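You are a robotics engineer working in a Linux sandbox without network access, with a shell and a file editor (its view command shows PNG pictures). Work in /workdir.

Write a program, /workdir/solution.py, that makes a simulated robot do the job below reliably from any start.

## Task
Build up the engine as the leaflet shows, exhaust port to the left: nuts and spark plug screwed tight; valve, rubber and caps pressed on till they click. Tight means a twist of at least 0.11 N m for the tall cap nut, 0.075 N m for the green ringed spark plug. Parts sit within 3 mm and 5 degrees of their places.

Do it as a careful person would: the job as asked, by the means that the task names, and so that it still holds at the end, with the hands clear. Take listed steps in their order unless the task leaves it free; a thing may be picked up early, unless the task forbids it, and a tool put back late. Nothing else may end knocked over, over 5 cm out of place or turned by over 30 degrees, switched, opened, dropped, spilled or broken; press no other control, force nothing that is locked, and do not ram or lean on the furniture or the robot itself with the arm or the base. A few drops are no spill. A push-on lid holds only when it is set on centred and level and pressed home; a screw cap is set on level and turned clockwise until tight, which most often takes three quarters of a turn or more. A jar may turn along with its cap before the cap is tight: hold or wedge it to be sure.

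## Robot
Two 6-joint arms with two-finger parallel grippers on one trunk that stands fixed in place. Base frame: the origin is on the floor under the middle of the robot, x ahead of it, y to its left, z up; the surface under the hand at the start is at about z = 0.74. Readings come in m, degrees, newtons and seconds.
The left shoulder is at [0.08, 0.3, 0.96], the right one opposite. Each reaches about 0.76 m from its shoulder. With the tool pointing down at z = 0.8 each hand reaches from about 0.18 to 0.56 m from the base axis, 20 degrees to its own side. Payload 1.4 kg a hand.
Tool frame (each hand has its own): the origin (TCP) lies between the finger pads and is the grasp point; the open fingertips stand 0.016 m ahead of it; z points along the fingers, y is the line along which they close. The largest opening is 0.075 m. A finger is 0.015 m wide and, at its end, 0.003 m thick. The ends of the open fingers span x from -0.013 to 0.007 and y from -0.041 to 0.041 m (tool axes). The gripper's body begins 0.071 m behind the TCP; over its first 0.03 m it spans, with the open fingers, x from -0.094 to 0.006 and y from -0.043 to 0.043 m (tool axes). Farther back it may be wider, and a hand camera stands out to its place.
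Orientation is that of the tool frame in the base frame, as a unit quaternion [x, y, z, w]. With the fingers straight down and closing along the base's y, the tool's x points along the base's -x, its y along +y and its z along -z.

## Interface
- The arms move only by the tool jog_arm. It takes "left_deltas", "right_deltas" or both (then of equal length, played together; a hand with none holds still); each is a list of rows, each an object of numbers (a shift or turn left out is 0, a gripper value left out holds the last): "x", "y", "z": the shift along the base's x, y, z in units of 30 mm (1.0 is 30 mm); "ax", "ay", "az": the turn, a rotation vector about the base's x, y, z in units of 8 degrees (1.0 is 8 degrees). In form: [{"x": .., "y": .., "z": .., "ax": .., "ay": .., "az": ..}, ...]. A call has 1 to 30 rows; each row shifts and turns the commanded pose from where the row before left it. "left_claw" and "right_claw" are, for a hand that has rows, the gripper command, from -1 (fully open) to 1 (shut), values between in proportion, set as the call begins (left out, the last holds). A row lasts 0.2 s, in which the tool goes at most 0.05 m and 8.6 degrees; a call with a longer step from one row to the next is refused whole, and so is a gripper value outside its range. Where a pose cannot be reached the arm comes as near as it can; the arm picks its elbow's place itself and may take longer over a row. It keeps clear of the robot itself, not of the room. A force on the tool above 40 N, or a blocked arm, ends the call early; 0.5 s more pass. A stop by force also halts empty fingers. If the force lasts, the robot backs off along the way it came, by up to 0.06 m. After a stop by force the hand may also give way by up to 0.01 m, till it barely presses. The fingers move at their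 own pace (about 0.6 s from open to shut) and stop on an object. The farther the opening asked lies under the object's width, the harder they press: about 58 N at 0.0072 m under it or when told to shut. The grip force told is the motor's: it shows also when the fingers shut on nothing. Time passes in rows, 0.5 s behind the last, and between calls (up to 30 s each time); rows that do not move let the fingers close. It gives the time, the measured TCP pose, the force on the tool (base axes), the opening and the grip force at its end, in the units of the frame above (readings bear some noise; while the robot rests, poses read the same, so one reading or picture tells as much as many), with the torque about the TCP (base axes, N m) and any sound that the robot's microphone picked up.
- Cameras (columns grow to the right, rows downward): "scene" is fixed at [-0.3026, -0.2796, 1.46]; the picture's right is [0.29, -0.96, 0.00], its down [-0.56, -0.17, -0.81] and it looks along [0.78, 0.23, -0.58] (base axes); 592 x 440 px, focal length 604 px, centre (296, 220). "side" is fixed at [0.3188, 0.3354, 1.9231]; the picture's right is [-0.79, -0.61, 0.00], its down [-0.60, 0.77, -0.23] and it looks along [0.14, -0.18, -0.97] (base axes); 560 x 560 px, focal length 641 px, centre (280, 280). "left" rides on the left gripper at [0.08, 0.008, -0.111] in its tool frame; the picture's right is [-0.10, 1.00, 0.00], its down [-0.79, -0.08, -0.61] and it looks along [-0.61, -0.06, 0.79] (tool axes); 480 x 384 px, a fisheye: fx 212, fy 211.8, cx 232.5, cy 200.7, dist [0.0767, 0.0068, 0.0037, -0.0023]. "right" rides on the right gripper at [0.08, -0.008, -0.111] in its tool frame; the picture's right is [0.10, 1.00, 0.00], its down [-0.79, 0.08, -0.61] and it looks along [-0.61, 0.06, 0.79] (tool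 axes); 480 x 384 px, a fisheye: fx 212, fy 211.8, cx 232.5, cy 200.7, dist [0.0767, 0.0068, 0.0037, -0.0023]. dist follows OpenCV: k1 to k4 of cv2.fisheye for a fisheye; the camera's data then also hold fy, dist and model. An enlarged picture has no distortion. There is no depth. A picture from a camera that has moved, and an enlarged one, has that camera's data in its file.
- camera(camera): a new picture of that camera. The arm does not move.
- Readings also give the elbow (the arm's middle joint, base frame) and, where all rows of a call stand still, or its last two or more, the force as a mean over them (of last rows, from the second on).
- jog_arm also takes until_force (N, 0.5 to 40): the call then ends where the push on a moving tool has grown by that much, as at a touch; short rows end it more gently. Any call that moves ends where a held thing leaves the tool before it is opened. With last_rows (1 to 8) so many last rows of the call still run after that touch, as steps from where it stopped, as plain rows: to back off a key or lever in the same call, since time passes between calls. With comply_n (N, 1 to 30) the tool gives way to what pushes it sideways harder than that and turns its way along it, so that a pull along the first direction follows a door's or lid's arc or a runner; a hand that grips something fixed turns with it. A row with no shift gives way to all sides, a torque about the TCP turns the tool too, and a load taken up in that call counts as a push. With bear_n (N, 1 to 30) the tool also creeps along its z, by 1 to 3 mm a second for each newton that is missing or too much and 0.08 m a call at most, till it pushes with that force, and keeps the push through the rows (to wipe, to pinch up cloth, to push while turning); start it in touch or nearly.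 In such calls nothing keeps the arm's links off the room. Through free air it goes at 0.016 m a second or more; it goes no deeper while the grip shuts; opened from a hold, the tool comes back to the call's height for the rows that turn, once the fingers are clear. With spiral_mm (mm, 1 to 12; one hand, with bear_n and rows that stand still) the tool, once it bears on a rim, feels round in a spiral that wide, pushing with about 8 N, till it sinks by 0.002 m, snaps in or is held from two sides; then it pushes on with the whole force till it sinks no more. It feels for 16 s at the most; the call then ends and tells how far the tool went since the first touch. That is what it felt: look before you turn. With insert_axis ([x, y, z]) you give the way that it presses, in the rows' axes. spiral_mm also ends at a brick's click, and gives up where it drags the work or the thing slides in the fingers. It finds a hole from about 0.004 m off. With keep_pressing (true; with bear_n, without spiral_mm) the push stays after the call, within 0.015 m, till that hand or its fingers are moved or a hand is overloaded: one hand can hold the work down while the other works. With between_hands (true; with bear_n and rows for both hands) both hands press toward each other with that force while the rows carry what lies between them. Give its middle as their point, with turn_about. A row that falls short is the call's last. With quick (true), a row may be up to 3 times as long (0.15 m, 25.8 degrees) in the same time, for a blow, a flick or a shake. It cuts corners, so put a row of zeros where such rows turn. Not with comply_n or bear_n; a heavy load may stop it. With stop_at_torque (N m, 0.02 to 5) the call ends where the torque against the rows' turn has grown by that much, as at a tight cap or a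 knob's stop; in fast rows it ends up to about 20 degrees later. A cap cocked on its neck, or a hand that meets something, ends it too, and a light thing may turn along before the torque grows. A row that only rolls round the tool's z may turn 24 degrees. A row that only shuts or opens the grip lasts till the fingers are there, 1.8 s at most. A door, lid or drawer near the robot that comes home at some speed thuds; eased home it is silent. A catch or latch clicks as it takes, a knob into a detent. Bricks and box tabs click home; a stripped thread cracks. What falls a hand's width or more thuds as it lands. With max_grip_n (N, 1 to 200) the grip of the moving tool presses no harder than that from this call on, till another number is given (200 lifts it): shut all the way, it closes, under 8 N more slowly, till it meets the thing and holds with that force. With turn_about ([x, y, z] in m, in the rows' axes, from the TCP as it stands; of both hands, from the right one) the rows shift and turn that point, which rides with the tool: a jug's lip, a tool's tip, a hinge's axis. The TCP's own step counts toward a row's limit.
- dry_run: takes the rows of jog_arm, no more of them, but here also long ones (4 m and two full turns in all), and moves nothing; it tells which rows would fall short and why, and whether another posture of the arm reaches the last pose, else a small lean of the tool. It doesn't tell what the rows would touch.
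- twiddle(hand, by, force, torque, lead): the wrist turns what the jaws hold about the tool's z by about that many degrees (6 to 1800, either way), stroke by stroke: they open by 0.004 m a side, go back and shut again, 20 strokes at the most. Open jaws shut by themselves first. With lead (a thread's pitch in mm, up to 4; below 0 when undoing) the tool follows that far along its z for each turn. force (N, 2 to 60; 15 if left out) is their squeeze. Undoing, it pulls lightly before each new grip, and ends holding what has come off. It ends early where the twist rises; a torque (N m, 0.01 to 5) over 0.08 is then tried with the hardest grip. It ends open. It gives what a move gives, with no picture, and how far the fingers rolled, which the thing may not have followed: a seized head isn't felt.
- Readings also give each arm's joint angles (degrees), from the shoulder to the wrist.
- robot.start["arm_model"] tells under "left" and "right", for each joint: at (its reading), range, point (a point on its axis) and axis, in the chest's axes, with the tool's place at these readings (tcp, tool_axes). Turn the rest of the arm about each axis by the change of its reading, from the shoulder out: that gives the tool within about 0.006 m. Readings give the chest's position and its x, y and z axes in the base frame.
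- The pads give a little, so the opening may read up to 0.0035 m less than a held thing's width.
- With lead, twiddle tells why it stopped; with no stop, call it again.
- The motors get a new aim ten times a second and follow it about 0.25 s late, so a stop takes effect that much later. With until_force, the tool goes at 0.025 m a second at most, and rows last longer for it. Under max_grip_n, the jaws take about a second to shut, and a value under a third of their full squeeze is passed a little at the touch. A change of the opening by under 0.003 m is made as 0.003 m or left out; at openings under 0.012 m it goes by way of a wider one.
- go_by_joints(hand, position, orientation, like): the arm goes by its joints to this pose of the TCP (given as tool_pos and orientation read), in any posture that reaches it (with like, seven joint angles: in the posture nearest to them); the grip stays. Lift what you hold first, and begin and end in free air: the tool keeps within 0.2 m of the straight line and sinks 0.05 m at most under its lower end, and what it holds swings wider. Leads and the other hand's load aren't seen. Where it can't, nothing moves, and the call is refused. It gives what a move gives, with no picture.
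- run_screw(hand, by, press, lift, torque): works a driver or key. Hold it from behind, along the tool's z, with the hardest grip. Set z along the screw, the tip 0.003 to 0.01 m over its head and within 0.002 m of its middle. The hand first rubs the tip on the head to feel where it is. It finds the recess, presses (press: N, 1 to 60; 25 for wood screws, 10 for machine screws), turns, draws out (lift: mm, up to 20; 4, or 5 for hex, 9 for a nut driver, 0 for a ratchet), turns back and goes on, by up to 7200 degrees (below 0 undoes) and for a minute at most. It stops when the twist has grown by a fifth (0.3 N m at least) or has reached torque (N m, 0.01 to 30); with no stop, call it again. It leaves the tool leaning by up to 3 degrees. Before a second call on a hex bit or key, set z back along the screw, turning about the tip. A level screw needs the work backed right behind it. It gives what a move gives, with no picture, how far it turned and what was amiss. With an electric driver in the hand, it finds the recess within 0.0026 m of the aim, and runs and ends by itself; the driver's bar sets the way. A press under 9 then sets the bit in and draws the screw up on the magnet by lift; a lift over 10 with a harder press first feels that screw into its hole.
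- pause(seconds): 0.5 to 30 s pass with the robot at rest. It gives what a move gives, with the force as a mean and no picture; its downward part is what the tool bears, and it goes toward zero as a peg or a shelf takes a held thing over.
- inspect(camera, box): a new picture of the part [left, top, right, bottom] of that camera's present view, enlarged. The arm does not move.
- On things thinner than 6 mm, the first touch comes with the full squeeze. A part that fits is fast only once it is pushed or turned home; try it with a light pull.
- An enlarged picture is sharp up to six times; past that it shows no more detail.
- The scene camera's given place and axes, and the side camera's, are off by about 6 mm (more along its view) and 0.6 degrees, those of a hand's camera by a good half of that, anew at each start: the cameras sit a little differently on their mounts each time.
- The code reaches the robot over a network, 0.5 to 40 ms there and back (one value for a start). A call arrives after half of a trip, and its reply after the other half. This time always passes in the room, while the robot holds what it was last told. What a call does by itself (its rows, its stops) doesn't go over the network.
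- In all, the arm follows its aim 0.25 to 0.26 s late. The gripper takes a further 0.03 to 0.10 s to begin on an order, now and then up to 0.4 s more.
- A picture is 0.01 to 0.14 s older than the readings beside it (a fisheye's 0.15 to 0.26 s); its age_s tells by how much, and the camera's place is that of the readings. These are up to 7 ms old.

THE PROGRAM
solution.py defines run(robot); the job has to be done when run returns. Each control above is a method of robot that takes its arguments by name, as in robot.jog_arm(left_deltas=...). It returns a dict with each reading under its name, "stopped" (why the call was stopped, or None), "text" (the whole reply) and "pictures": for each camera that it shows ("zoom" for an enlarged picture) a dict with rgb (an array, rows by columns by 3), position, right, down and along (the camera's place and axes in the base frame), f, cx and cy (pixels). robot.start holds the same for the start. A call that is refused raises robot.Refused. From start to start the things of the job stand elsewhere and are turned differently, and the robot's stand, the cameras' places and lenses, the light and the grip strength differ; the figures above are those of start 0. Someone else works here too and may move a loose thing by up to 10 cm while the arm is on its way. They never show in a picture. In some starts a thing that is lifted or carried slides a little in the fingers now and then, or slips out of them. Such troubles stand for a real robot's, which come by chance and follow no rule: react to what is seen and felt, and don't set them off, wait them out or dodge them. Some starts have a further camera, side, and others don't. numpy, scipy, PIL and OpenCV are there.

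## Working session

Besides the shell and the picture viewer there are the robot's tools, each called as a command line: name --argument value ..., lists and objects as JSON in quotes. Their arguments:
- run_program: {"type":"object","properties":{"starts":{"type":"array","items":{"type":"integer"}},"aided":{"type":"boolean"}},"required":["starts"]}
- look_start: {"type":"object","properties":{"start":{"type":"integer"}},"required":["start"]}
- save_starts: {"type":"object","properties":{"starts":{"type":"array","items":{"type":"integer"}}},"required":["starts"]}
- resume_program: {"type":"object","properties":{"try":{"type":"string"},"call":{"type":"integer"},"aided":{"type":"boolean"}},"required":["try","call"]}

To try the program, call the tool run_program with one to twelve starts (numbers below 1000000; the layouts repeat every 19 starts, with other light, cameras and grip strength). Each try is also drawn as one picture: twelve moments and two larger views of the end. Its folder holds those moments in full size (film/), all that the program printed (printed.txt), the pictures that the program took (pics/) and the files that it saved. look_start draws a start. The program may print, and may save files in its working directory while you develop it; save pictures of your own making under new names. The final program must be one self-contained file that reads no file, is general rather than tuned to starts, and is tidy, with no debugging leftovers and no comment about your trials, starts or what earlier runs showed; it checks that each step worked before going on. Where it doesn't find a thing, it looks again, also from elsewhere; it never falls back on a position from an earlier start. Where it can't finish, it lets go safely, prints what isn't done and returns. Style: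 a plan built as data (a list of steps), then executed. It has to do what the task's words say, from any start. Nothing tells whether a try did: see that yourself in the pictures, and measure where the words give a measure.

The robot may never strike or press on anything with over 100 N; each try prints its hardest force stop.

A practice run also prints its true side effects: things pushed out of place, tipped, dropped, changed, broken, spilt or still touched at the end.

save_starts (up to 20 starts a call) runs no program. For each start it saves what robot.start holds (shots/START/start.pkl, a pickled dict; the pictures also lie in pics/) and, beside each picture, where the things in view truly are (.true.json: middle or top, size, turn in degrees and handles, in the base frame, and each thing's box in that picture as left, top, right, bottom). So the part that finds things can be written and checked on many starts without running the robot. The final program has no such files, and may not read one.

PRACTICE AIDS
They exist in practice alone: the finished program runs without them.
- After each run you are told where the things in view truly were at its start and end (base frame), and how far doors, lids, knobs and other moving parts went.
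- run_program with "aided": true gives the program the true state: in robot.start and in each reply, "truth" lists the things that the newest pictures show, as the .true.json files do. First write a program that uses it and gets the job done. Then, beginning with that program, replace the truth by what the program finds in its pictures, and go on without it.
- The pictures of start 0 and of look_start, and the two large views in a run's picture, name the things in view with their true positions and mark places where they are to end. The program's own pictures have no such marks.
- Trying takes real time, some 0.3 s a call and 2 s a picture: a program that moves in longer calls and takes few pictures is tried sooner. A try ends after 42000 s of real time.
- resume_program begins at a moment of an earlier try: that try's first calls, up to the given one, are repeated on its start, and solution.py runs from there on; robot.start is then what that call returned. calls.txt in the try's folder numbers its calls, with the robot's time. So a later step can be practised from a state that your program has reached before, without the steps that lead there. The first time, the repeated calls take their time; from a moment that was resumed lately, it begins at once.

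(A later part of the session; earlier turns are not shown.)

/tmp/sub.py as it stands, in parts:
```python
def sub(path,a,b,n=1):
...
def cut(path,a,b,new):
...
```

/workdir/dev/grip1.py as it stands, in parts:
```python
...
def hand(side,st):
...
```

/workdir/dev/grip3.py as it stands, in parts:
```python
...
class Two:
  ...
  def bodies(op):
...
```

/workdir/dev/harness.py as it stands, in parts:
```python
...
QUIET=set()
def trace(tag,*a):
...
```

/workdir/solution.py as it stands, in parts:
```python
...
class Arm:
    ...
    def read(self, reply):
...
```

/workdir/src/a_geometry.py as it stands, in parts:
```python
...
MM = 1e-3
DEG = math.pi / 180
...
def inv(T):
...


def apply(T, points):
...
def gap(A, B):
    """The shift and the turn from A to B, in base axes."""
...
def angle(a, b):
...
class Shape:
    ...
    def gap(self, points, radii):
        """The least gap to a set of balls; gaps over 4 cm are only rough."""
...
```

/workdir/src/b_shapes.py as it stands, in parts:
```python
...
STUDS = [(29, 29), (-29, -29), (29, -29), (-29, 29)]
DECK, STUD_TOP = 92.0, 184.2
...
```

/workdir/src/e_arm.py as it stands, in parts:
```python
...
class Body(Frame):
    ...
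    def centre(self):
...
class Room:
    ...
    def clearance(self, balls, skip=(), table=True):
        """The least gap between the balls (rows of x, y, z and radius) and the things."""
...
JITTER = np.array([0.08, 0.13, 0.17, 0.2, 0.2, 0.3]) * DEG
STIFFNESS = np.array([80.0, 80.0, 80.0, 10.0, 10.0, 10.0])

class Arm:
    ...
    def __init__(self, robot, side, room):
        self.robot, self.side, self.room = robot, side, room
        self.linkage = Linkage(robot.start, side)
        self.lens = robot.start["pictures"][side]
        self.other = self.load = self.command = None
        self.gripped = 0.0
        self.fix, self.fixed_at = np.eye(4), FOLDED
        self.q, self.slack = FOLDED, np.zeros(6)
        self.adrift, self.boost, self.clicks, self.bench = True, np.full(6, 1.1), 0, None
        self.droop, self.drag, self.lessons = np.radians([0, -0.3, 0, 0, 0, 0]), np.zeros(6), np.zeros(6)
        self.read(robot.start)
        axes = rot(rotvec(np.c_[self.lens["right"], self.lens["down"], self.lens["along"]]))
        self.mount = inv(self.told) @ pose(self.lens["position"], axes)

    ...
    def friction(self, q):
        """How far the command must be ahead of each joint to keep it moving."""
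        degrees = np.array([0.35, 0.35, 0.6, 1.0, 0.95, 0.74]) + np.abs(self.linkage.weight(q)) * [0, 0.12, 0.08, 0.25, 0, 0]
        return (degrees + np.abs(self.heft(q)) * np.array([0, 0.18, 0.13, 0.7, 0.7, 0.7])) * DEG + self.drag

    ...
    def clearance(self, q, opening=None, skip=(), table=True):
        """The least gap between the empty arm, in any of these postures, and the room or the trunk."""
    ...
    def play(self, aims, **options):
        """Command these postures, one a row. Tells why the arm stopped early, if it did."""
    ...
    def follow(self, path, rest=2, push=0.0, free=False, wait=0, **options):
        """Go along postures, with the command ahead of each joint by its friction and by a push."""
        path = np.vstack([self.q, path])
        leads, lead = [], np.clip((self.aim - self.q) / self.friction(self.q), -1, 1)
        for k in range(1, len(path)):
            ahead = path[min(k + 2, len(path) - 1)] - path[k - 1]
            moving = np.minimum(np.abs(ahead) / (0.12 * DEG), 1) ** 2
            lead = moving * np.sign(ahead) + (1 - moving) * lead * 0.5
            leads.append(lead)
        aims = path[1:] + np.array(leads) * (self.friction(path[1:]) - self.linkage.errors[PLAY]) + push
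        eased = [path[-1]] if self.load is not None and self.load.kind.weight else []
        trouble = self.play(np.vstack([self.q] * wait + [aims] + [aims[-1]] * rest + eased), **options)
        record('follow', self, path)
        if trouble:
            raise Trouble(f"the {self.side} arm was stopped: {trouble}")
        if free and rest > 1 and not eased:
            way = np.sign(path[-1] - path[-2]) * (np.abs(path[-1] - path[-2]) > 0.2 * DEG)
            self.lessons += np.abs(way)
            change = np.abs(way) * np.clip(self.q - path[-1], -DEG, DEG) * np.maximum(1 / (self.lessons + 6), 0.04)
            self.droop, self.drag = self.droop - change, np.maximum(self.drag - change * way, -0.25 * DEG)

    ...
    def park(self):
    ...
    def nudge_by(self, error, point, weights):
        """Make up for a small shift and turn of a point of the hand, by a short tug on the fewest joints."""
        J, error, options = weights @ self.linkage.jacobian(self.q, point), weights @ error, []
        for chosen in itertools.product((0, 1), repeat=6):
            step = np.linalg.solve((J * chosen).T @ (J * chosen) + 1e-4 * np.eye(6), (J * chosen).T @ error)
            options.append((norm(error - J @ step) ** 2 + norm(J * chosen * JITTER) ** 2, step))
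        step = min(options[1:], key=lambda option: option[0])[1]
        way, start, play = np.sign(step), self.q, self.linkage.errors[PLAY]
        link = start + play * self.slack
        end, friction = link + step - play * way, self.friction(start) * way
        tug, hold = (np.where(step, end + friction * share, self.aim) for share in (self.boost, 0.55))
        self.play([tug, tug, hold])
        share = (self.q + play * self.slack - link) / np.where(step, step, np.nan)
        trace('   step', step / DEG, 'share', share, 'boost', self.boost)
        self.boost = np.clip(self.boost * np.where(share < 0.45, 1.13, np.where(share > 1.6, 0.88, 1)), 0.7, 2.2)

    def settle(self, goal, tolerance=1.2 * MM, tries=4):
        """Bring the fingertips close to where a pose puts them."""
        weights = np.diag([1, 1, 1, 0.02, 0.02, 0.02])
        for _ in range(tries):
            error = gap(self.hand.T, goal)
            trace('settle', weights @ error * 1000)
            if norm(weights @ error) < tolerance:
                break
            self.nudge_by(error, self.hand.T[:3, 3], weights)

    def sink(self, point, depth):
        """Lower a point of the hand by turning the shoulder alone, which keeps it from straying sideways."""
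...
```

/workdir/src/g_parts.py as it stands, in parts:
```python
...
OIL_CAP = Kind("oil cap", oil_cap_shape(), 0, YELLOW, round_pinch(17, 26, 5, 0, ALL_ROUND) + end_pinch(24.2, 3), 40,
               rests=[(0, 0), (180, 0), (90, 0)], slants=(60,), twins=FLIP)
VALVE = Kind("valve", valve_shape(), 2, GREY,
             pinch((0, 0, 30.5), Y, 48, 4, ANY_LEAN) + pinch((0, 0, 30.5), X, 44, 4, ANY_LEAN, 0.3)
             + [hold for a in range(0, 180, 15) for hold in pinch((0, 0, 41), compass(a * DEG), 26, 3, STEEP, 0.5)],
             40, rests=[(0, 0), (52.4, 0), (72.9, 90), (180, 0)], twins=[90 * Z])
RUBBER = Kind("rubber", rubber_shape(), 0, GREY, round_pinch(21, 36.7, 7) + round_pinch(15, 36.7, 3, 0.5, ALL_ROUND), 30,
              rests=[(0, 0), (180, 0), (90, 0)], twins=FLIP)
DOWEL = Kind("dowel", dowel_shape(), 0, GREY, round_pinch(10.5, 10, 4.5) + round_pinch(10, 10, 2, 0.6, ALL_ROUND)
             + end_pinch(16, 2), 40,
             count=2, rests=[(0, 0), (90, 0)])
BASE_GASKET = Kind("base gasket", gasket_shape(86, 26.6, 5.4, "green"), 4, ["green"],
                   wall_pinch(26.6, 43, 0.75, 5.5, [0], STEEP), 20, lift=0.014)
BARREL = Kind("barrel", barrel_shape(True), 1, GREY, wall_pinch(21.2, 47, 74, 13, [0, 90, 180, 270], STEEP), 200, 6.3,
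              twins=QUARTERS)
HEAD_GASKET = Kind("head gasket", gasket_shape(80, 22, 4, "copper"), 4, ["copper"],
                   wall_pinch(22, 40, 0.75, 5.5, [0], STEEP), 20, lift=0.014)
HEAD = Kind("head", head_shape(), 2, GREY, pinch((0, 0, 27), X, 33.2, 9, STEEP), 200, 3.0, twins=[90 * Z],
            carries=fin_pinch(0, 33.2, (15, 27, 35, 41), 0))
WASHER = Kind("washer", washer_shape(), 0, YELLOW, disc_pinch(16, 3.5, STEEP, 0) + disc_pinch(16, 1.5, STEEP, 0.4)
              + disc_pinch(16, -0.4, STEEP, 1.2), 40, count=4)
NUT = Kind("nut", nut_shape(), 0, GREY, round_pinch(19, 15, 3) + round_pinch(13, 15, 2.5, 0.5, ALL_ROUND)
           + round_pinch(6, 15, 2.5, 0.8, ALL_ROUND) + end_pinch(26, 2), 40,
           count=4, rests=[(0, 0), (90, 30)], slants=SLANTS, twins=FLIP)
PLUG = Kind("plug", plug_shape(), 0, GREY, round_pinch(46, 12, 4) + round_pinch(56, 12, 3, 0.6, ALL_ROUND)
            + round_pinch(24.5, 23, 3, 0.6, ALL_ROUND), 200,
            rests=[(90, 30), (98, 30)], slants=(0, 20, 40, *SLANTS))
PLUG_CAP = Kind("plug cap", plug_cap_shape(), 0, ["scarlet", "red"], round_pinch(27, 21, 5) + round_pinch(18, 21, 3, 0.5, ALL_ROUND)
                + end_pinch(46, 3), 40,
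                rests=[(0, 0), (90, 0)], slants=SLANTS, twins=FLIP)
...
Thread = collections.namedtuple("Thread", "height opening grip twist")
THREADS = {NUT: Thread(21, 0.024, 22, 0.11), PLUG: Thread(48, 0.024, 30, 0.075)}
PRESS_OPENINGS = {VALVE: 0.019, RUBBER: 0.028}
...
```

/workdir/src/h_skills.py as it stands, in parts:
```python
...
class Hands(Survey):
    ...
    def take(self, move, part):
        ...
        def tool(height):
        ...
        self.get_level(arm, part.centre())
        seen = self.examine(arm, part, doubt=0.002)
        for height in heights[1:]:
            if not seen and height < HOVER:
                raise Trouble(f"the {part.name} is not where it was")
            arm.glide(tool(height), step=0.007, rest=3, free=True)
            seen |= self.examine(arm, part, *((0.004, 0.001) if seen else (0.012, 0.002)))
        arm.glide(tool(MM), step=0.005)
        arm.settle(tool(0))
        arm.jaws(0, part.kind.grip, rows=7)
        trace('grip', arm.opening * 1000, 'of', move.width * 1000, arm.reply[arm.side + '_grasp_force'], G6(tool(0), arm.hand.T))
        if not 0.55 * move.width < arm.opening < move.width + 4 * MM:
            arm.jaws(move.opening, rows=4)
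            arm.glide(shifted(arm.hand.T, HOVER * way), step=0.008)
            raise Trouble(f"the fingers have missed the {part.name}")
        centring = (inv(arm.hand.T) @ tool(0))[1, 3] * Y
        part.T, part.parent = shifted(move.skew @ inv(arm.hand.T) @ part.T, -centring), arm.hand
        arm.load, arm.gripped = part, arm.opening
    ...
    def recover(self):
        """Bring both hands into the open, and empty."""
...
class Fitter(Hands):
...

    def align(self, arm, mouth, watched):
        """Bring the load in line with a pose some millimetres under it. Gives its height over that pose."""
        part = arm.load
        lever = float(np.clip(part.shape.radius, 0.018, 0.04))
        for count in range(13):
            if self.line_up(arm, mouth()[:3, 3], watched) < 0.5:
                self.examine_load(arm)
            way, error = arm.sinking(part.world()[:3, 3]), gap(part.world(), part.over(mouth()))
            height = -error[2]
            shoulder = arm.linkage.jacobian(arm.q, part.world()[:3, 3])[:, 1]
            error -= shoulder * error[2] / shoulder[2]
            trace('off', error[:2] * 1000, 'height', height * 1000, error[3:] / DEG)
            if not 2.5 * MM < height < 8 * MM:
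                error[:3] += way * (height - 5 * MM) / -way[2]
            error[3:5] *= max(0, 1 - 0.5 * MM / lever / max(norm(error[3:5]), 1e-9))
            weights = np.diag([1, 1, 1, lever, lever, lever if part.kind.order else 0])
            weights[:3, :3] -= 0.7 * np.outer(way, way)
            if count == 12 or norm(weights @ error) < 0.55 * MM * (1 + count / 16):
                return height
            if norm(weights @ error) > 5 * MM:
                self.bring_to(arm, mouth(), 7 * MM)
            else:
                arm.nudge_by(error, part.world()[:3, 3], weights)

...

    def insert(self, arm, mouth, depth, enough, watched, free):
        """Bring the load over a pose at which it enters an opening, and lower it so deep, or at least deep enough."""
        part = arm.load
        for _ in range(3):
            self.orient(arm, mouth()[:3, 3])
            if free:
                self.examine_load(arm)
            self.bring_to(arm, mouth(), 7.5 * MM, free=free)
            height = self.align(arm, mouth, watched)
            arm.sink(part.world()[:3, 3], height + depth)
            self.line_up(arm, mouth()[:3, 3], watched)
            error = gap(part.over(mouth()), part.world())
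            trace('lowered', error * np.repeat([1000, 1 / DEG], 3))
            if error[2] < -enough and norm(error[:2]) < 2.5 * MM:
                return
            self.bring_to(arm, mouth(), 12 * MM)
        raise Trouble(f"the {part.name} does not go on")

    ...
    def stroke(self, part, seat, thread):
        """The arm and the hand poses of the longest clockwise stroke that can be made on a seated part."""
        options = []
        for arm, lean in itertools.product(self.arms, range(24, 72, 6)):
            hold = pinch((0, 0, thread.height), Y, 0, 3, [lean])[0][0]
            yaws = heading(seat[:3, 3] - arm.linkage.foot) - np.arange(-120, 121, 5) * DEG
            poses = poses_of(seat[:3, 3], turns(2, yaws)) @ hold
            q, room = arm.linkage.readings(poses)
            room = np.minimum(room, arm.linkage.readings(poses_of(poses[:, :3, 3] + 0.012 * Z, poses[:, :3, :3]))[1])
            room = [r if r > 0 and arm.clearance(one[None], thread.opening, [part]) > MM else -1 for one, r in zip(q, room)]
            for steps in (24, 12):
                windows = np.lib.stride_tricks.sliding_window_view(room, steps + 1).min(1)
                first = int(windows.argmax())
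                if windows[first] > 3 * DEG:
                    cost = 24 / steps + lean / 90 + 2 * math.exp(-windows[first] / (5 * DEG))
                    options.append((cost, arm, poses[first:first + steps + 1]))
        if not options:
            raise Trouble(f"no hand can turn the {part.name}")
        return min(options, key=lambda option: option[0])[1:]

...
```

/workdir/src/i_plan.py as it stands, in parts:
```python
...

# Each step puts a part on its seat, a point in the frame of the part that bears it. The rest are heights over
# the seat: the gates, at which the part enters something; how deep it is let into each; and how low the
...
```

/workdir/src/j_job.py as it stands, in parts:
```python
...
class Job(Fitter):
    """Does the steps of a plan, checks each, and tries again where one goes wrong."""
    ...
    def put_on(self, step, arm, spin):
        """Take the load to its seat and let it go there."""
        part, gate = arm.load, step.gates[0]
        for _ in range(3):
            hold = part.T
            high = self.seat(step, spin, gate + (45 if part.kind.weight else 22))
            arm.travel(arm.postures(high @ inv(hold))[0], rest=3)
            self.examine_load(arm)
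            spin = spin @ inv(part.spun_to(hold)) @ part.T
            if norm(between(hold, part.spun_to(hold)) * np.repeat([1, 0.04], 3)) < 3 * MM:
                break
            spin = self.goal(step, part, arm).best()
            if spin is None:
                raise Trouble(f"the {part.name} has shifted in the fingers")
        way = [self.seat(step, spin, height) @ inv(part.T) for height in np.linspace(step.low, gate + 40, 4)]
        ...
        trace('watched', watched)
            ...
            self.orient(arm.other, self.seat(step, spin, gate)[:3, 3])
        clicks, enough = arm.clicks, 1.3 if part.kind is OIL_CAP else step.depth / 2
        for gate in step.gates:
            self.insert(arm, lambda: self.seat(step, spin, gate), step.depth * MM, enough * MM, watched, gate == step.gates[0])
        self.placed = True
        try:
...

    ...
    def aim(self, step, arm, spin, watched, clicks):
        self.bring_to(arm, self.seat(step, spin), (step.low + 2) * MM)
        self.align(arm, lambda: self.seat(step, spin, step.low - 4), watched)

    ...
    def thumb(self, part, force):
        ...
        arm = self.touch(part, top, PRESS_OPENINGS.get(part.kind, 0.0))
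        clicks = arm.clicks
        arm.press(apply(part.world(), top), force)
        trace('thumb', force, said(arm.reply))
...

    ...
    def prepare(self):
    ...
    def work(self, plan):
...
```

```bash
cd /workdir; cat src/gs_survey.py; cat dev/snaps.py dev/build.py
```

```text
# ---------------------------------------------------------------- finding the things on the bench

FIXTURES = [BLOCK, BOARD, RACK, LEAFLET]
BIG_THINGS = [[BLOCK, BOARD], [BASE_GASKET], [HEAD_GASKET], [RACK], [BARREL, HEAD], [LEAFLET]]
SMALL_THINGS = [[OIL_CAP, WASHER], [PLUG_CAP], [VALVE, RUBBER, PLUG], [NUT, DOWEL]]


class Survey(Eyes):
    """Looking over the bench."""

    def __init__(self, robot):
        super().__init__(robot)
        self.eyes = []

    def things(self, *sorts):
        return [body for body in self.room.bodies if getattr(body, "kind", None) in sorts]

    def loose(self, kind):
        return [part for part in self.things(kind) if not part.fitted]

    def nearest_arm(self, point):
        return min(self.arms, key=lambda arm: norm(arm.linkage.foot - point))

    def bench_cells(self):
        grid = np.array(list(itertools.product(np.arange(-0.54, 0.53, 0.025), np.arange(-0.25, 0.33, 0.025))))
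        cells = apply(self.engine.T, level(grid, 0.01))
        return cells[(cells[:, 0] > 0.18) & (self.engine.shape.distance(level(grid, 0.014)) > 0.003)]

    def scan(self, cells, times, far=(0.33, 0.45)):
        """Pictures that show each of these points from so many sides. The camera shuns the places of earlier scans."""
        wanted, tries, sides, earlier = np.full(len(cells), times), np.zeros(len(cells)), [], self.eyes
        apart = np.linalg.norm(cells[:, None] - cells, axis=2)

        def want(eyes):
            return sum(6 * np.exp(-np.sum((eyes - eye) ** 2, 1) / 0.12 ** 2) for eye in earlier)

        for _ in range(6 * times):
            worth = wanted * (tries < times)
            if worth.sum() < max(len(cells) / 30, 1):
                return
            chosen = np.argmax((apart < 0.2) @ worth * (worth > 0))
            target = cells[chosen]
            tries[apart[chosen] < 0.09] += 1
            arm = self.nearest_arm(target)
            arm.other.park()
            covers = self.covers(arm) + [self.room.trunk]
            if not arm.face(target, far, (45, 90), want, lambda eye: unhidden(eye, target[None], covers)[0]):
                continue
            views = [arm.picture(target, 0.3)]
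            earlier.append(views[0].eye())
            way = earlier[-1] - cells
            local = apply(inv(views[0].frame.world()), cells)
            todo = (wanted > 0) & (np.linalg.norm(way, axis=1) < 0.55) & (unit(way)[:, 2] > 0.6)
            todo &= np.all(np.abs(local[:, :2]) < local[:, 2:] * [1.3, 1.0], axis=1)
            for side in sides:
                todo &= np.sum(side * unit(way), 1) < math.cos(15 * DEG)
            todo[todo] = unhidden(earlier[-1], cells[todo], covers + views[0].covers)
            todo &= past_balls(earlier[-1], cells, views[0].limbs)
            sides.append(np.zeros_like(cells))
            while todo.any() and len(views) < 9:
                gain = (apart < 0.1) @ (todo * 1.0) * todo
                if gain.max() < 6 and len(views) > 1:
                    break
                views.append(arm.picture(cells[todo & (apart[gain.argmax()] < 0.1)].mean(0), 0.11))
                shown = todo & views[-1].inside(views[-1].project(cells), 25)
                wanted[shown] -= 1
                sides[-1][shown] = unit(way[shown])
                todo[shown], todo[gain.argmax()] = False, False
            yield from views

    def close_views(self, part, count):
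        """A wide and a close picture of a part from each of so many sides; one of them shows an end of it."""
        point, radius, axis, ways = part.centre(), part.shape.radius, part.world()[:3, 2], []
        ring = point + level(np.vstack([polygon(0.7 * radius, 6), [0, 0]]), 0)

        def want(eyes):
            way = unit(eyes - point)
            return sum((5 * np.exp(-np.sum((way - old) ** 2, 1) / 0.35 ** 2) for old in ways), 3 * np.maximum(0.6 - abs(way @ axis), 0))

        for _ in range(count):
            for share, arm in itertools.product((0.8, 0.4), sorted(self.arms, key=lambda one: norm(one.linkage.foot - point))):
                covers = [body for body in self.room.bodies if body.shape.distance(apply(inv(body.world()), point[None]))[0] > 0
                          and body is not part] + [self.room.trunk]
                arm.other.park()
                if arm.face(point, (0.17 + radius, 0.3 + radius), (40, 90), want, lambda eye: unhidden(eye, ring, covers).mean() > share):
                    yield from (arm.picture(point, 0.2), arm.picture(point, radius + 0.025))
                    ways.append(unit(apply(arm.hand.T, arm.mount[:3, 3]) - point))
                    break

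    def hints(self):
        """Where things are likely to be, going by those that have been found."""
        hints = []
        for board in self.things(BOARD):
            hints += [(WASHER, board.T @ pose((x * MM, y * MM, 0.015))) for x, y in WASHER_RIBS]
            hints += [(NUT, board.T @ pose((x * MM, y * MM, 0.008))) for x, y in PEGS[:4]]
        for gasket in self.loose(BASE_GASKET) + self.loose(HEAD_GASKET):
            hints += [(RACK, pose((*gasket.T[:2, 3], TABLE), rot(Z * (heading(gasket.T[:3, 0]) + k * math.pi / 2))) @ pose(0.06 * X))
                      for k in range(4)]
        return hints

    def finder(self, views):
        for arm in self.arms:
            if arm.bench is None and any(view.arm is arm for view in views):
                arm.bench = bench_tint([view for view in views if view.arm is arm], self.bench_cells())
        return Finder(self.room, views)

    def survey(self, cells, far=(0.33, 0.45)):
        """Look over these points of the bench for all the things that are not yet known."""
        views = list(self.scan(cells, 2, far))
        self.room.bodies = [body for body in self.room.bodies if body.name != "unknown"]
        finder = self.finder(views)
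        for groups in (BIG_THINGS, SMALL_THINGS):
            for group in groups:
                wanted = [sort for sort in group for _ in range(sort.count - len(self.things(sort)))]
                if wanted:
                    finder.find(wanted, self.hints())
            if groups is BIG_THINGS:
                finder.align(self.things(*FIXTURES))

    def find_port(self, barrel, views):
        """Turn the barrel by quarter turns, till its exhaust port is where the pictures show it."""
        evidence, quarters = np.zeros(4), [turn(Z, k * math.pi / 2) for k in range(4)]
        for view in views:
            bare = Body("barrel", BARE_BARREL, barrel.T)
            covers = [bare] + [body for body in self.room.bodies if body is not barrel]
            fit([(view, bare)], [bare.doubt(2 * MM, 0.5 * DEG)], covers, reach=4 * MM)
            for k, quarter in enumerate(quarters):
                port = Body("port", PORT, bare.T @ quarter)
                match, edges = fit([(view, port)], [port.doubt(0.2 * MM, 0.1 * DEG)], covers, MM)[0]
                evidence[k] += (match - 0.55) * edges
            trace('port', evidence)
            if evidence.max() > max(np.sort(evidence)[-2], 0) + 25:
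                break
        barrel.T = barrel.T @ quarters[evidence.argmax()]

    def look_at(self, part):
        """Find a loose part anew from close by, however it lies. Gives None if it is not there."""
        further = self.close_views(part, 5)
        views = list(itertools.islice(further, 4))
        if not views:
            return part
        self.room.bodies.remove(part)
        finder = self.finder(views)
        finder.align([body for body in self.things(*FIXTURES) if norm(body.centre() - part.centre()) < 0.25])
        found = finder.find([part.kind], [(part.kind, part.T)], [part.centre()])
        if found and found[0].merit < 0.8:
            self.room.bodies.remove(found.pop())
        if found and part.kind is BARREL:
            self.find_port(found[0], itertools.islice(itertools.chain(views, further), 1, None, 2))
        for view in views[1::2]: show(view, found, 'look at')
        trace('look at', part.name, [(gap(part.T, new.T) * np.repeat([1000, 1 / DEG], 3), round(float(new.merit), 2)) for new in found])
        return found[0] if found else None

    def search(self, kind, last):
        """Look for a part round the place where it was last known to be, and then all over the bench."""
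        cells = self.bench_cells()
        nearby = [] if last is None else [(cells[np.linalg.norm((cells - last)[:, :2], axis=1) < 0.15], (0.26, 0.38))]
        for area, far in nearby + [(cells, (0.33, 0.45)), (cells, (0.26, 0.36))]:
            self.survey(area, far)
            for part in self.loose(kind):
                part = self.look_at(part)
                if part is not None:
                    return part
        raise Trouble(f"no {kind.name} is to be found")
"""offline access to snapshots: for s in Snaps(run).of('line_up'): e,a,k=s.load(); e.line_up(*a,**k)"""
import glob,pickle,io,zlib,sys,os
for _f in sorted(glob.glob('/workdir/src/[a-z]*_*.py')): exec(compile(open(_f).read(),_f,'exec'))
OFFLINE=True
exec(open('/workdir/dev/harness.py').read())
from mont import mont
SHOWN=[]
def show(view,bodies,name='',covers=()):
    im=(255*(view.rgb[...,::-1]/255.)**(1/1.3)).astype(np.uint8).copy()
    for k,b in enumerate(bodies):
        n,p,a=visible(view,b,covers,300,border=0)
        for u,v in view.project(apply(b.world(),p)): cv2.circle(im,(int(round(u*4)),int(round(v*4))),3,[(0,255,0),(255,255,0),(255,0,255),(0,255,255)][k%4],-1,cv2.LINE_AA,2)
    cv2.putText(im,f'{ROBOT.n} {name}',(4,14),0,.5,(0,255,255),1);SHOWN.append(im)
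def sheet(cols=4,scale=.8,ims=None):
    ims=[cv2.resize(i,(int(480*scale),)*2,interpolation=cv2.INTER_AREA) for i in (SHOWN if ims is None else ims)];ims+=[ims[0]*0]*(-len(ims)%cols)
    cv2.imwrite('/tmp/a.png',np.vstack([np.hstack(ims[k:k+cols]) for k in range(0,len(ims),cols)]))
def record(*a): pass
def checkpoint(*a): pass
def _all(path):
    out=[]
    with open(path,'rb') as f:
        while 1:
            try: out.append(pickle.load(f))
            except EOFError: return out
class Played:
    class Refused(Exception): pass
    def __init__(s,run,n): s.run,s.n=run,n
    def __getattr__(s,k):
        def call(**a):
            s.n+=1;kind,r=s.run.replies[s.n]
            if kind!=k: raise StopIteration(f'{s.n}: {kind} was called, not {k}')
            r=dict(r)
            if k=='inspect': r['pictures']={'zoom':{**r['pictures']['zoom'],'rgb':s.run.picture(s.n)}}
            return r
        return call
class Run:
    def __init__(s,name):
        s.dir=sorted(glob.glob(f'/workdir/runs/{name}' if '_' in str(name) else f'/workdir/runs/{name}_*'))[0];s.name=os.path.basename(s.dir)
        s.replies={n:(k,r) for n,k,r in _all(s.dir+'/replies.pkl')};s.snaps=_all(s.dir+'/snaps.pkl');s.shapes=[]
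        for d in _all(s.dir+'/shapes.pkl'): o=Shape.__new__(Shape);o.__dict__.update(d);s.shapes.append(o)
    def picture(s,n):
        return cv2.imread(f'{s.dir}/pics/{n:03d}_zoom.png')[...,::-1].copy()
    def of(s,*tags): return [x for x in s.snaps if x[0] in tags]
    def at(s,n,tag=None): return [x for x in s.snaps if x[1]<n and tag in (None,x[0])][-1]
    def load(s,x):
        global ROBOT
        ROBOT=Played(s,x[1]);names=_named();names['ROBOT']=ROBOT
        class U(pickle.Unpickler):
            def persistent_load(u,k): return (np.zeros(k[1],np.uint8) if k[0]=='blank' else s.shapes[k[1]]) if isinstance(k,tuple) else names[k]
        e,(a,k)=U(io.BytesIO(zlib.decompress(x[3]))).load()
        if 'upgrade' in globals(): upgrade(e)
        return e,a,k
    def redo(s,x):
        e,a,k=s.load(x);return e,a,getattr(e,x[0])(*a,**k)
import sys,glob
parts=sorted(glob.glob('/workdir/src/[a-z]*_*.py'))
s=''.join(open(f).read() for f in parts)
for f in sys.argv[1:]: s+='\n'+open(f).read()
compile(s,'solution.py','exec')
open('/workdir/solution.py','w').write(s)
import subprocess;subprocess.run(["python3","/workdir/dev/names.py"])
```

```bash
cd /workdir/dev; cat > /tmp/e1.py <<'EOF'
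from sub import *
E='src/e_arm.py'
sub(E,'''STIFFNESS =''','''TUG = np.array([1.7, 1.15, 1.15, 1.15, 1.15, 1.15])
STIFFNESS =''')
sub(E,'''        self.adrift, self.boost, self.clicks, self.bench = True, np.full(6, 1.1), 0, None
''','''        self.adrift, self.clicks, self.bench = True, 0, None
        self.boost, self.tugged = TUG, np.zeros(6)
''')
sub(E,'np.array([0.35, 0.35, 0.6, 1.0, 0.95, 0.74])','np.array([0.48, 0.35, 0.6, 1.0, 0.95, 0.74])')
sub(E,'''        path = np.vstack([self.q, path])
        leads, lead =''','''        path, self.tugged = np.vstack([self.q, path]), np.zeros(6)
        leads, lead =''')
cut(E,'        tug, hold = (np.where','    def settle','''        boost = np.where(way * self.tugged > 0, self.boost, TUG)
        tug, hold = (np.where(step, end + friction * share, self.aim) for share in (boost, 0.55))
        self.play([tug, tug, hold])
        share = (self.q + play * self.slack - link) / np.where(step, step, np.nan)
        trace('   step', self.side, step / DEG, 'share', share, 'boost', boost, 'friction', friction / DEG)
        boost = np.clip(boost + 0.16 * (share < 0.35) - 0.16 * (share > 1.5), TUG - 0.3, TUG + 0.65)
        self.boost, self.tugged = np.where(step, boost, self.boost), np.where(step, way, self.tugged)

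''')
H='src/h_skills.py'
sub(H,'''        arm.settle(tool(0))
''','''        thin = part.shape.high[2] < 3 * MM
        arm.settle(tool(-0.5 * MM * thin))
        if thin and gap(tool(0), arm.hand.T)[2] > 0.4 * MM:
            arm.sink(arm.hand.T[:3, 3], gap(tool(0), arm.hand.T)[2] + 0.6 * MM)
''')
sub(H,'def align(self, arm, mouth, watched):','def align(self, arm, mouth, play, watched):')
sub(H,'2.5 * MM < height < 8 * MM','2.5 * MM < height < 10 * MM')
sub(H,"height - 5 * MM) / -way[2]","height - 6 * MM) / -way[2]")
sub(H,'1 - 0.5 * MM / lever / max','1 - 1.7 * DEG / max')
sub(H,'< 0.55 * MM * (1 + count / 16)','< play * (1 + count / 16)')
sub(H,'''    def insert(self, arm, mouth, depth, enough, watched, free):
        """Bring the load over a pose at which it enters an opening, and lower it so deep, or at least deep enough."""''',
'''    def insert(self, arm, mouth, step, watched, free):
        """Bring the load over a pose at which it enters an opening, and lower it into that."""''')
sub(H,'height = self.align(arm, mouth, watched)','height = self.align(arm, mouth, step.play * MM, watched)')
sub(H,'height + depth)','height + step.depth * MM)')
sub(H,'error[2] < -enough and','error[2] < -step.enough * MM and')
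sub(H,'''            room = [r if r > 0 and arm.clearance(one[None], thread.opening, [part]) > MM else -1 for one, r in zip(q, room)]
            for steps in (24, 12):
                windows = np.lib.stride_tricks.sliding_window_view(room, steps + 1).min(1)
                first = int(windows.argmax())
                if windows[first] > 3 * DEG:
                    cost = 24 / steps + lean / 90 + 2 * math.exp(-windows[first] / (5 * DEG))
                    options.append((cost, arm, poses[first:first + steps + 1]))
''','''            gaps = np.array([arm.clearance(one[None], thread.opening, [part]) if r > 0 else -1 for one, r in zip(q, room)])
            costs = 2 * np.exp(-np.maximum(room, 0) / (5 * DEG)) + np.exp(-np.maximum(gaps, -MM) / (1.5 * MM))
            costs[(room < 3 * DEG) | (gaps < -MM)] = np.inf
            for steps in (24, 18, 12):
                windows = np.lib.stride_tricks.sliding_window_view(costs, steps + 1).max(1)
                first = int(windows.argmin())
                if windows[first] < np.inf:
                    options.append((24 / steps + lean / 90 + windows[first], arm, poses[first:first + steps + 1]))
''')
sub('src/g_parts.py','NUT: Thread(21,','NUT: Thread(22,')
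J='src/j_job.py'
sub(J,'''        clicks, enough = arm.clicks, 1.3 if part.kind is OIL_CAP else step.depth / 2
''','''        clicks = arm.clicks
''')
sub(J,'step.depth * MM, enough * MM, watched, gate','step, watched, gate')
sub(J,'step.low - 4), watched)','step.low - 4), 0.55 * MM, watched)')
cut('src/i_plan.py','# Each step','','''# Each step puts a part on its seat, a point in the frame of the part that bears it. At each of its gates (heights
# over the seat) the part enters something: it is lined up to within its play, and lowered by a depth, or at least
# by enough. The fingers take it so low over the seat, and then finish the work. All are in mm.
Step = collections.namedtuple("Step", "kind bearer seat gates play depth enough low finish")

PLAN = [
    Step(OIL_CAP, None, (140, -12, 77.8), [10.2], 0.6, 6, 1.3, 0, "press"),
    Step(VALVE, None, (86, 0, 62), [26], 0.8, 12, 6, 0, "press"),
    Step(RUBBER, VALVE, (0, 0, 34), [10], 0.7, 7, 3.5, 0, "press"),
    *[Step(DOWEL, None, (x, y, 87), [STUD_TOP - 87], 0.65, 7, 3, 6, "drop") for x, y in STUDS[:2]],
    Step(BASE_GASKET, None, (0, 0, DECK), [STUD_TOP - DECK], 0.9, 7, 3, 48, "aim"),
    Step(BARREL, None, (0, 0, 83.5), [STUD_TOP - 93.5, 48.7, 10], 1.0, 7, 3, 0, "bed"),
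    Step(HEAD_GASKET, None, (0, 0, 157.5), [STUD_TOP - 157.5], 0.55, 7, 3, 6, "drop"),
    Step(HEAD, None, (0, 0, 159), [STUD_TOP - 159], 0.7, 7, 3, 0, "bed"),
    *[Step(WASHER, None, (x, y, 171), [STUD_TOP - 171], 0.5, 4.5, 2.2, 9.5, "drop") for x, y in STUDS],
    *[Step(NUT, None, (x, y, 173.5), [STUD_TOP - 173.5], 0.6, 6, 2, 2, "screw") for x, y in STUDS],
    Step(PLUG, HEAD, (0, 0, 0), [12], 0.8, 6, 2, 3, "screw"),
    Step(PLUG_CAP, PLUG, (0, 0, 35), [34], 0.7, 7, 3.5, 0, "press"),
]
''')
EOF
python3 /tmp/e1.py
cat > main.py <<'EOF'
def upgrade(e):
    for a in e.arms:
        if not hasattr(a,'tugged'): a.tugged=np.zeros(6);a.boost=TUG
def script(robot,e):
    global STATE
    QUIET.update(['cand','found','mount'])
    if e is None:
        e=STATE=Job(robot);e.prepare()
        print('found',[(b.name,(apply(inv(e.engine.T),b.centre())*1000).round().tolist(),round(angle(b.T[:3,2],Z)/DEG),round(float(b.merit),2)) for b in e.room.bodies[1:]])
    e.work(PLAN[:LAST])
    e.recover()
    for a in e.arms: a.park()
    print('END',e.done)
LAST=99
ATTEMPTS=3
EOF
python3 build.py harness.py main.py; grep CK ../runs/058_start9/log.txt; tail -40 ../runs/058_start9/log.txt | cut -c1-200
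```

```text
undefined SNAP in restore
unused __getattr__
unused pack
CK call 877 t 879 cpu 20 placed barrel
CK call 879 t 879 cpu 20 done 7 barrel
CK call 942 t 941 cpu 24 placed head gasket
CK call 944 t 941 cpu 24 done 8 head gasket
CK call 1007 t 1012 cpu 30 placed head
CK call 1009 t 1012 cpu 31 done 9 head
CK call 1031 t 1052 cpu 34 trouble
CK call 1102 t 1142 cpu 41 placed washer
CK call 1104 t 1142 cpu 41 done 10 washer
CK call 1148 t 1196 cpu 46 placed washer
CK call 1154 t 1205 cpu 46 done 11 washer
CK call 1193 t 1252 cpu 53 placed washer
CK call 1195 t 1252 cpu 53 done 12 washer
CK call 1217 t 1283 cpu 55 trouble
CK call 1288 t 1383 cpu 60 placed washer
CK call 1294 t 1392 cpu 61 done 13 washer
CK call 1393 t 1503 cpu 73 trouble
CK call 1455 t 1592 cpu 77 placed nut
CK call 1455 t 1592 cpu 78 trouble
CK call 1456 t 1594 cpu 78 trouble
1392 line up [0.96 0.84 0.   0.79 0.   0.88] [0.58 0.15 0.43] part [ 0.29 -0.1  -0.44 -0.16  0.06 -0.34] sd [0.41 0.21 0.05]
1392 lowered [-0.3   0.18 -1.38 -0.67  0.71  0.  ]
nut: the nut does not go on
CK call 1393 t 1503 cpu 73 trouble
1399 load nut 0.91 [ 0.13 -0.01 -0.1   0.29  0.27  0.34] opening 14.00
1400 level [0. 0. 0. 0. 0. 0.]
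1402 put down False [-0.74 -1.88  1.86 -0.55 -0.68 -0.16]
1411 look at nut [(array([ 0.14,  0.29,  0.33, -0.99, -0.46, -0.24]), 1.15)]
1411 plan nut 2.03 [('right', 'hold 26 lean 60', 'skew 0', 29, [0.03, 0.03, 0.18], 1.0)]
1414 level [0. 0. 0. 0. 0. 0.]
1415 examine nut 0.91 [-1.43  0.95  0.2   0.07  0.27 -0.2 ]
1417 examine nut 0.92 [ 1.42  0.    0.58 -0.05 -0.3   0.25]
1419 examine nut 0.93 [ 0.14  0.23  0.25  0.04 -0.1   0.06]
1425 grip 14.00 of 15.00 40.20 [ 0.12 -1.91  0.38 -1.36 -0.45  0.53]
1427 load nut 0.94 [-0.49 -0.11 -0.36  0.31  0.53 -0.59] opening 14.00
1429 load nut 0.89 [ 0.02 -0.02 -0.03  0.12  0.09  0.05] opening 14.00
1430 watched True
1431 orient left [0.16 0.27 1.34 0.39 1.1  0.94]
1432 orient right [ 0.04 -1.85 -0.5   0.69 -0.19  0.05]
1433 load nut 0.88 [ 0.05  0.03 -0.16 -0.07 -0.04 -0.05] opening 14.00
1436 line up [0.93 0.59 0.   0.72 1.   0.66] [ 1.13 -0.84  0.09] part [-0.43  0.09  0.8  -0.52  0.53 -0.42] sd [0.52 0.25 0.04]
1436 off [-0.32  1.34] height 7.04 [ 1.   -1.44  0.  ]
1439 line up [0.93 0.85 0.   0.69 0.   0.69] [ 0.09 -0.6   1.79] part [-0.43  0.02  0.75  0.2  -0.44  0.29] sd [0.44 0.21 0.03]
1439 off [-0.49 -0.54] height 7.75 [ 0.78 -1.27  0.  ]
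1442 line up [0.94 0.82 0.   0.66 0.   0.69] [-0.22  0.13  0.15] part [ 0.03 -0.   -0.08 -0.04  0.1  -0.05] sd [0.43 0.21 0.03]
1442 off [-0.04 -0.74] height 7.53 [ 0.66 -1.49  0.  ]
1445 line up [0.94 0.83 0.   0.68 0.   0.67] [0.53 0.22 0.14] part [ 0.3  -0.04 -0.45 -0.01  0.3  -0.06] sd [0.44 0.21 0.03]
1445 off [-0.37 -0.24] height 6.61 [ 1.02 -1.07  0.  ]
1446   sink 10.61 short 1.31
1448 line up [0.92 0.84 0.   0.79 0.   0.76] [-0.39 -0.19 -0.4 ] part [-0.44 -0.01  0.47  0.12 -2.07 -0.06] sd [0.4  0.2  0.06]
1448 lowered [ 0.56  0.15 -3.02  0.04  0.31  0.  ]
1449   sink 3.00 short 3.07
1450   sink 3.00 short 2.55
1451 start 115 [ 0.68  0.26  7.22 -0.03  0.32  1.21]
CK call 1455 t 1592 cpu 77 placed nut
nut: no hand can turn the nut
CK call 1455 t 1592 cpu 78 trouble
nut: no hand can turn the nut
CK call 1456 t 1594 cpu 78 trouble
END 13
```

resume_program --try "058_start9" --call 1294

```text
start 9: the program ran to its end; ended at 1412 s after 18 calls; force stops 3, the hardest at 56 N; side effects: none; picture: runs/063_start9/film.png
truly, at the start (base frame, m): base gasket middle [0.32, 0.125, 0.755], turned -105.0 degrees; copper head gasket middle [0.351, 0.241, 0.755], turned -105.0 degrees; finned barrel middle [0.511, 0.103, 0.777], turned 93.0 degrees; cylinder head middle [0.511, 0.3, 0.756], turned -16.0 degrees; hollow dowel middle [0.662, 0.052, 0.748], turned -68.0 degrees; hollow dowel middle [0.408, -0.37, 0.748], turned -119.0 degrees; thick washer middle [0.308, -0.025, 0.756], turned -90.0 degrees; thick washer middle [0.308, -0.075, 0.756], turned -90.0 degrees; thick washer middle [0.308, -0.125, 0.756], turned -90.0 degrees; thick washer middle [0.308, -0.175, 0.756], turned -90.0 degrees; tall cap nut middle [0.392, -0.057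, 0.752], turned 65.0 degrees; tall cap nut middle [0.405, -0.104, 0.747], turned -170.0 degrees; tall cap nut middle [0.35, -0.125, 0.761], turned -90.0 degrees; tall cap nut middle [0.293, -0.274, 0.747], turned -171.0 degrees; green ringed spark plug middle [0.586, -0.253, 0.75], turned -114.0 degrees; plug cap middle [0.474, -0.322, 0.75], turned -133.0 degrees
truly, at the end (base frame, m): base gasket middle [0.49, -0.091, 0.833], turned -90.0 degrees; copper head gasket middle [0.49, -0.09, 0.898], turned -90.0 degrees; finned barrel middle [0.49, -0.08, 0.86], turned -89.0 degrees; cylinder head middle [0.544, 0.192, 0.756], turned -39.0 degrees; hollow dowel middle [0.461, -0.061, 0.835], turned -123.0 degrees; hollow dowel middle [0.519, -0.119, 0.835], turned -36.0 degrees; thick washer middle [0.313, -0.036, 0.753], turned -103.0 degrees; thick washer middle [0.311, -0.086, 0.753], turned -86.0 degrees; thick washer middle [0.31, -0.125, 0.756], turned -90.0 degrees; thick washer middle [0.31, -0.175, 0.756], turned -90.0 degrees; tall cap nut middle [0.394, -0.056, 0.752], turned 60.0 degrees; tall cap nut middle [0.405, -0.104, 0.747], turned -170.0 degrees; tall cap nut middle [0.353, -0.126, 0.761], turned -90.0 degrees; tall cap nut middle [0.293, -0.274, 0.747], turned -171.0 degrees; green ringed spark plug middle [0.586, -0.253, 0.75], turned -114.0 degrees; plug cap middle [0.474, -0.322, 0.75], turned -133.0 degrees
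CK call 1304 t 1396 cpu 2 trouble
END 13
```

```bash
cd /workdir; cat runs/063_start9/log.txt | cut -c1-220 | tail -30; ls runs/063_start9 | head -20; grep -n "stopped=[^N]" runs/063_start9/replies.txt | cut -c1-200; diff <(python3 -c "import glob;print(''.join(open(f).read() for f in sorted(glob.glob('src/[a-z]*_*.py'))))" | head -3000) <(head -3000 solution.py) | head -5
```

```text
resumed /workdir/runs/058_start9/ck_1391.8_1294.pkl 1381.1 [-142.7 -178.2  -75.3   -7.3   -0.6   -5.7]
nut: the left arm was stopped: stopped in row 3 (left hand): the arm was blocked; the commanded pose is now the measured one
CK call 1295 t 1382 cpu 1 trouble
nut: the left arm was stopped: stopped in row 5 (left hand): the arm was blocked; the commanded pose is now the measured one
CK call 1297 t 1385 cpu 1 trouble
nut: the left arm finds no free way
CK call 1304 t 1396 cpu 2 trouble
END 13
calls.txt
ck_1382.2_1295.pkl
ck_1385.1_1297.pkl
ck_1396.4_1304.pkl
film
film.png
log.txt
moves.pkl
pics
printed.txt
replies.pkl
replies.txt
shapes.pkl
snaps.pkl
solution.py
1:1295 jog_arm {'left_deltas': 10} stopped=stopped in row 3 (left hand): the arm was blocked; the commanded pose is now the measured one | t: 1382.2 / left joints allow a turn about the tool's z of: [
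3:1297 jog_arm {'left_deltas': 5} stopped=stopped in row 5 (left hand): the arm was blocked; the commanded pose is now the measured one | t: 1385.1 / left joints allow a turn about the tool's z of: [1
```

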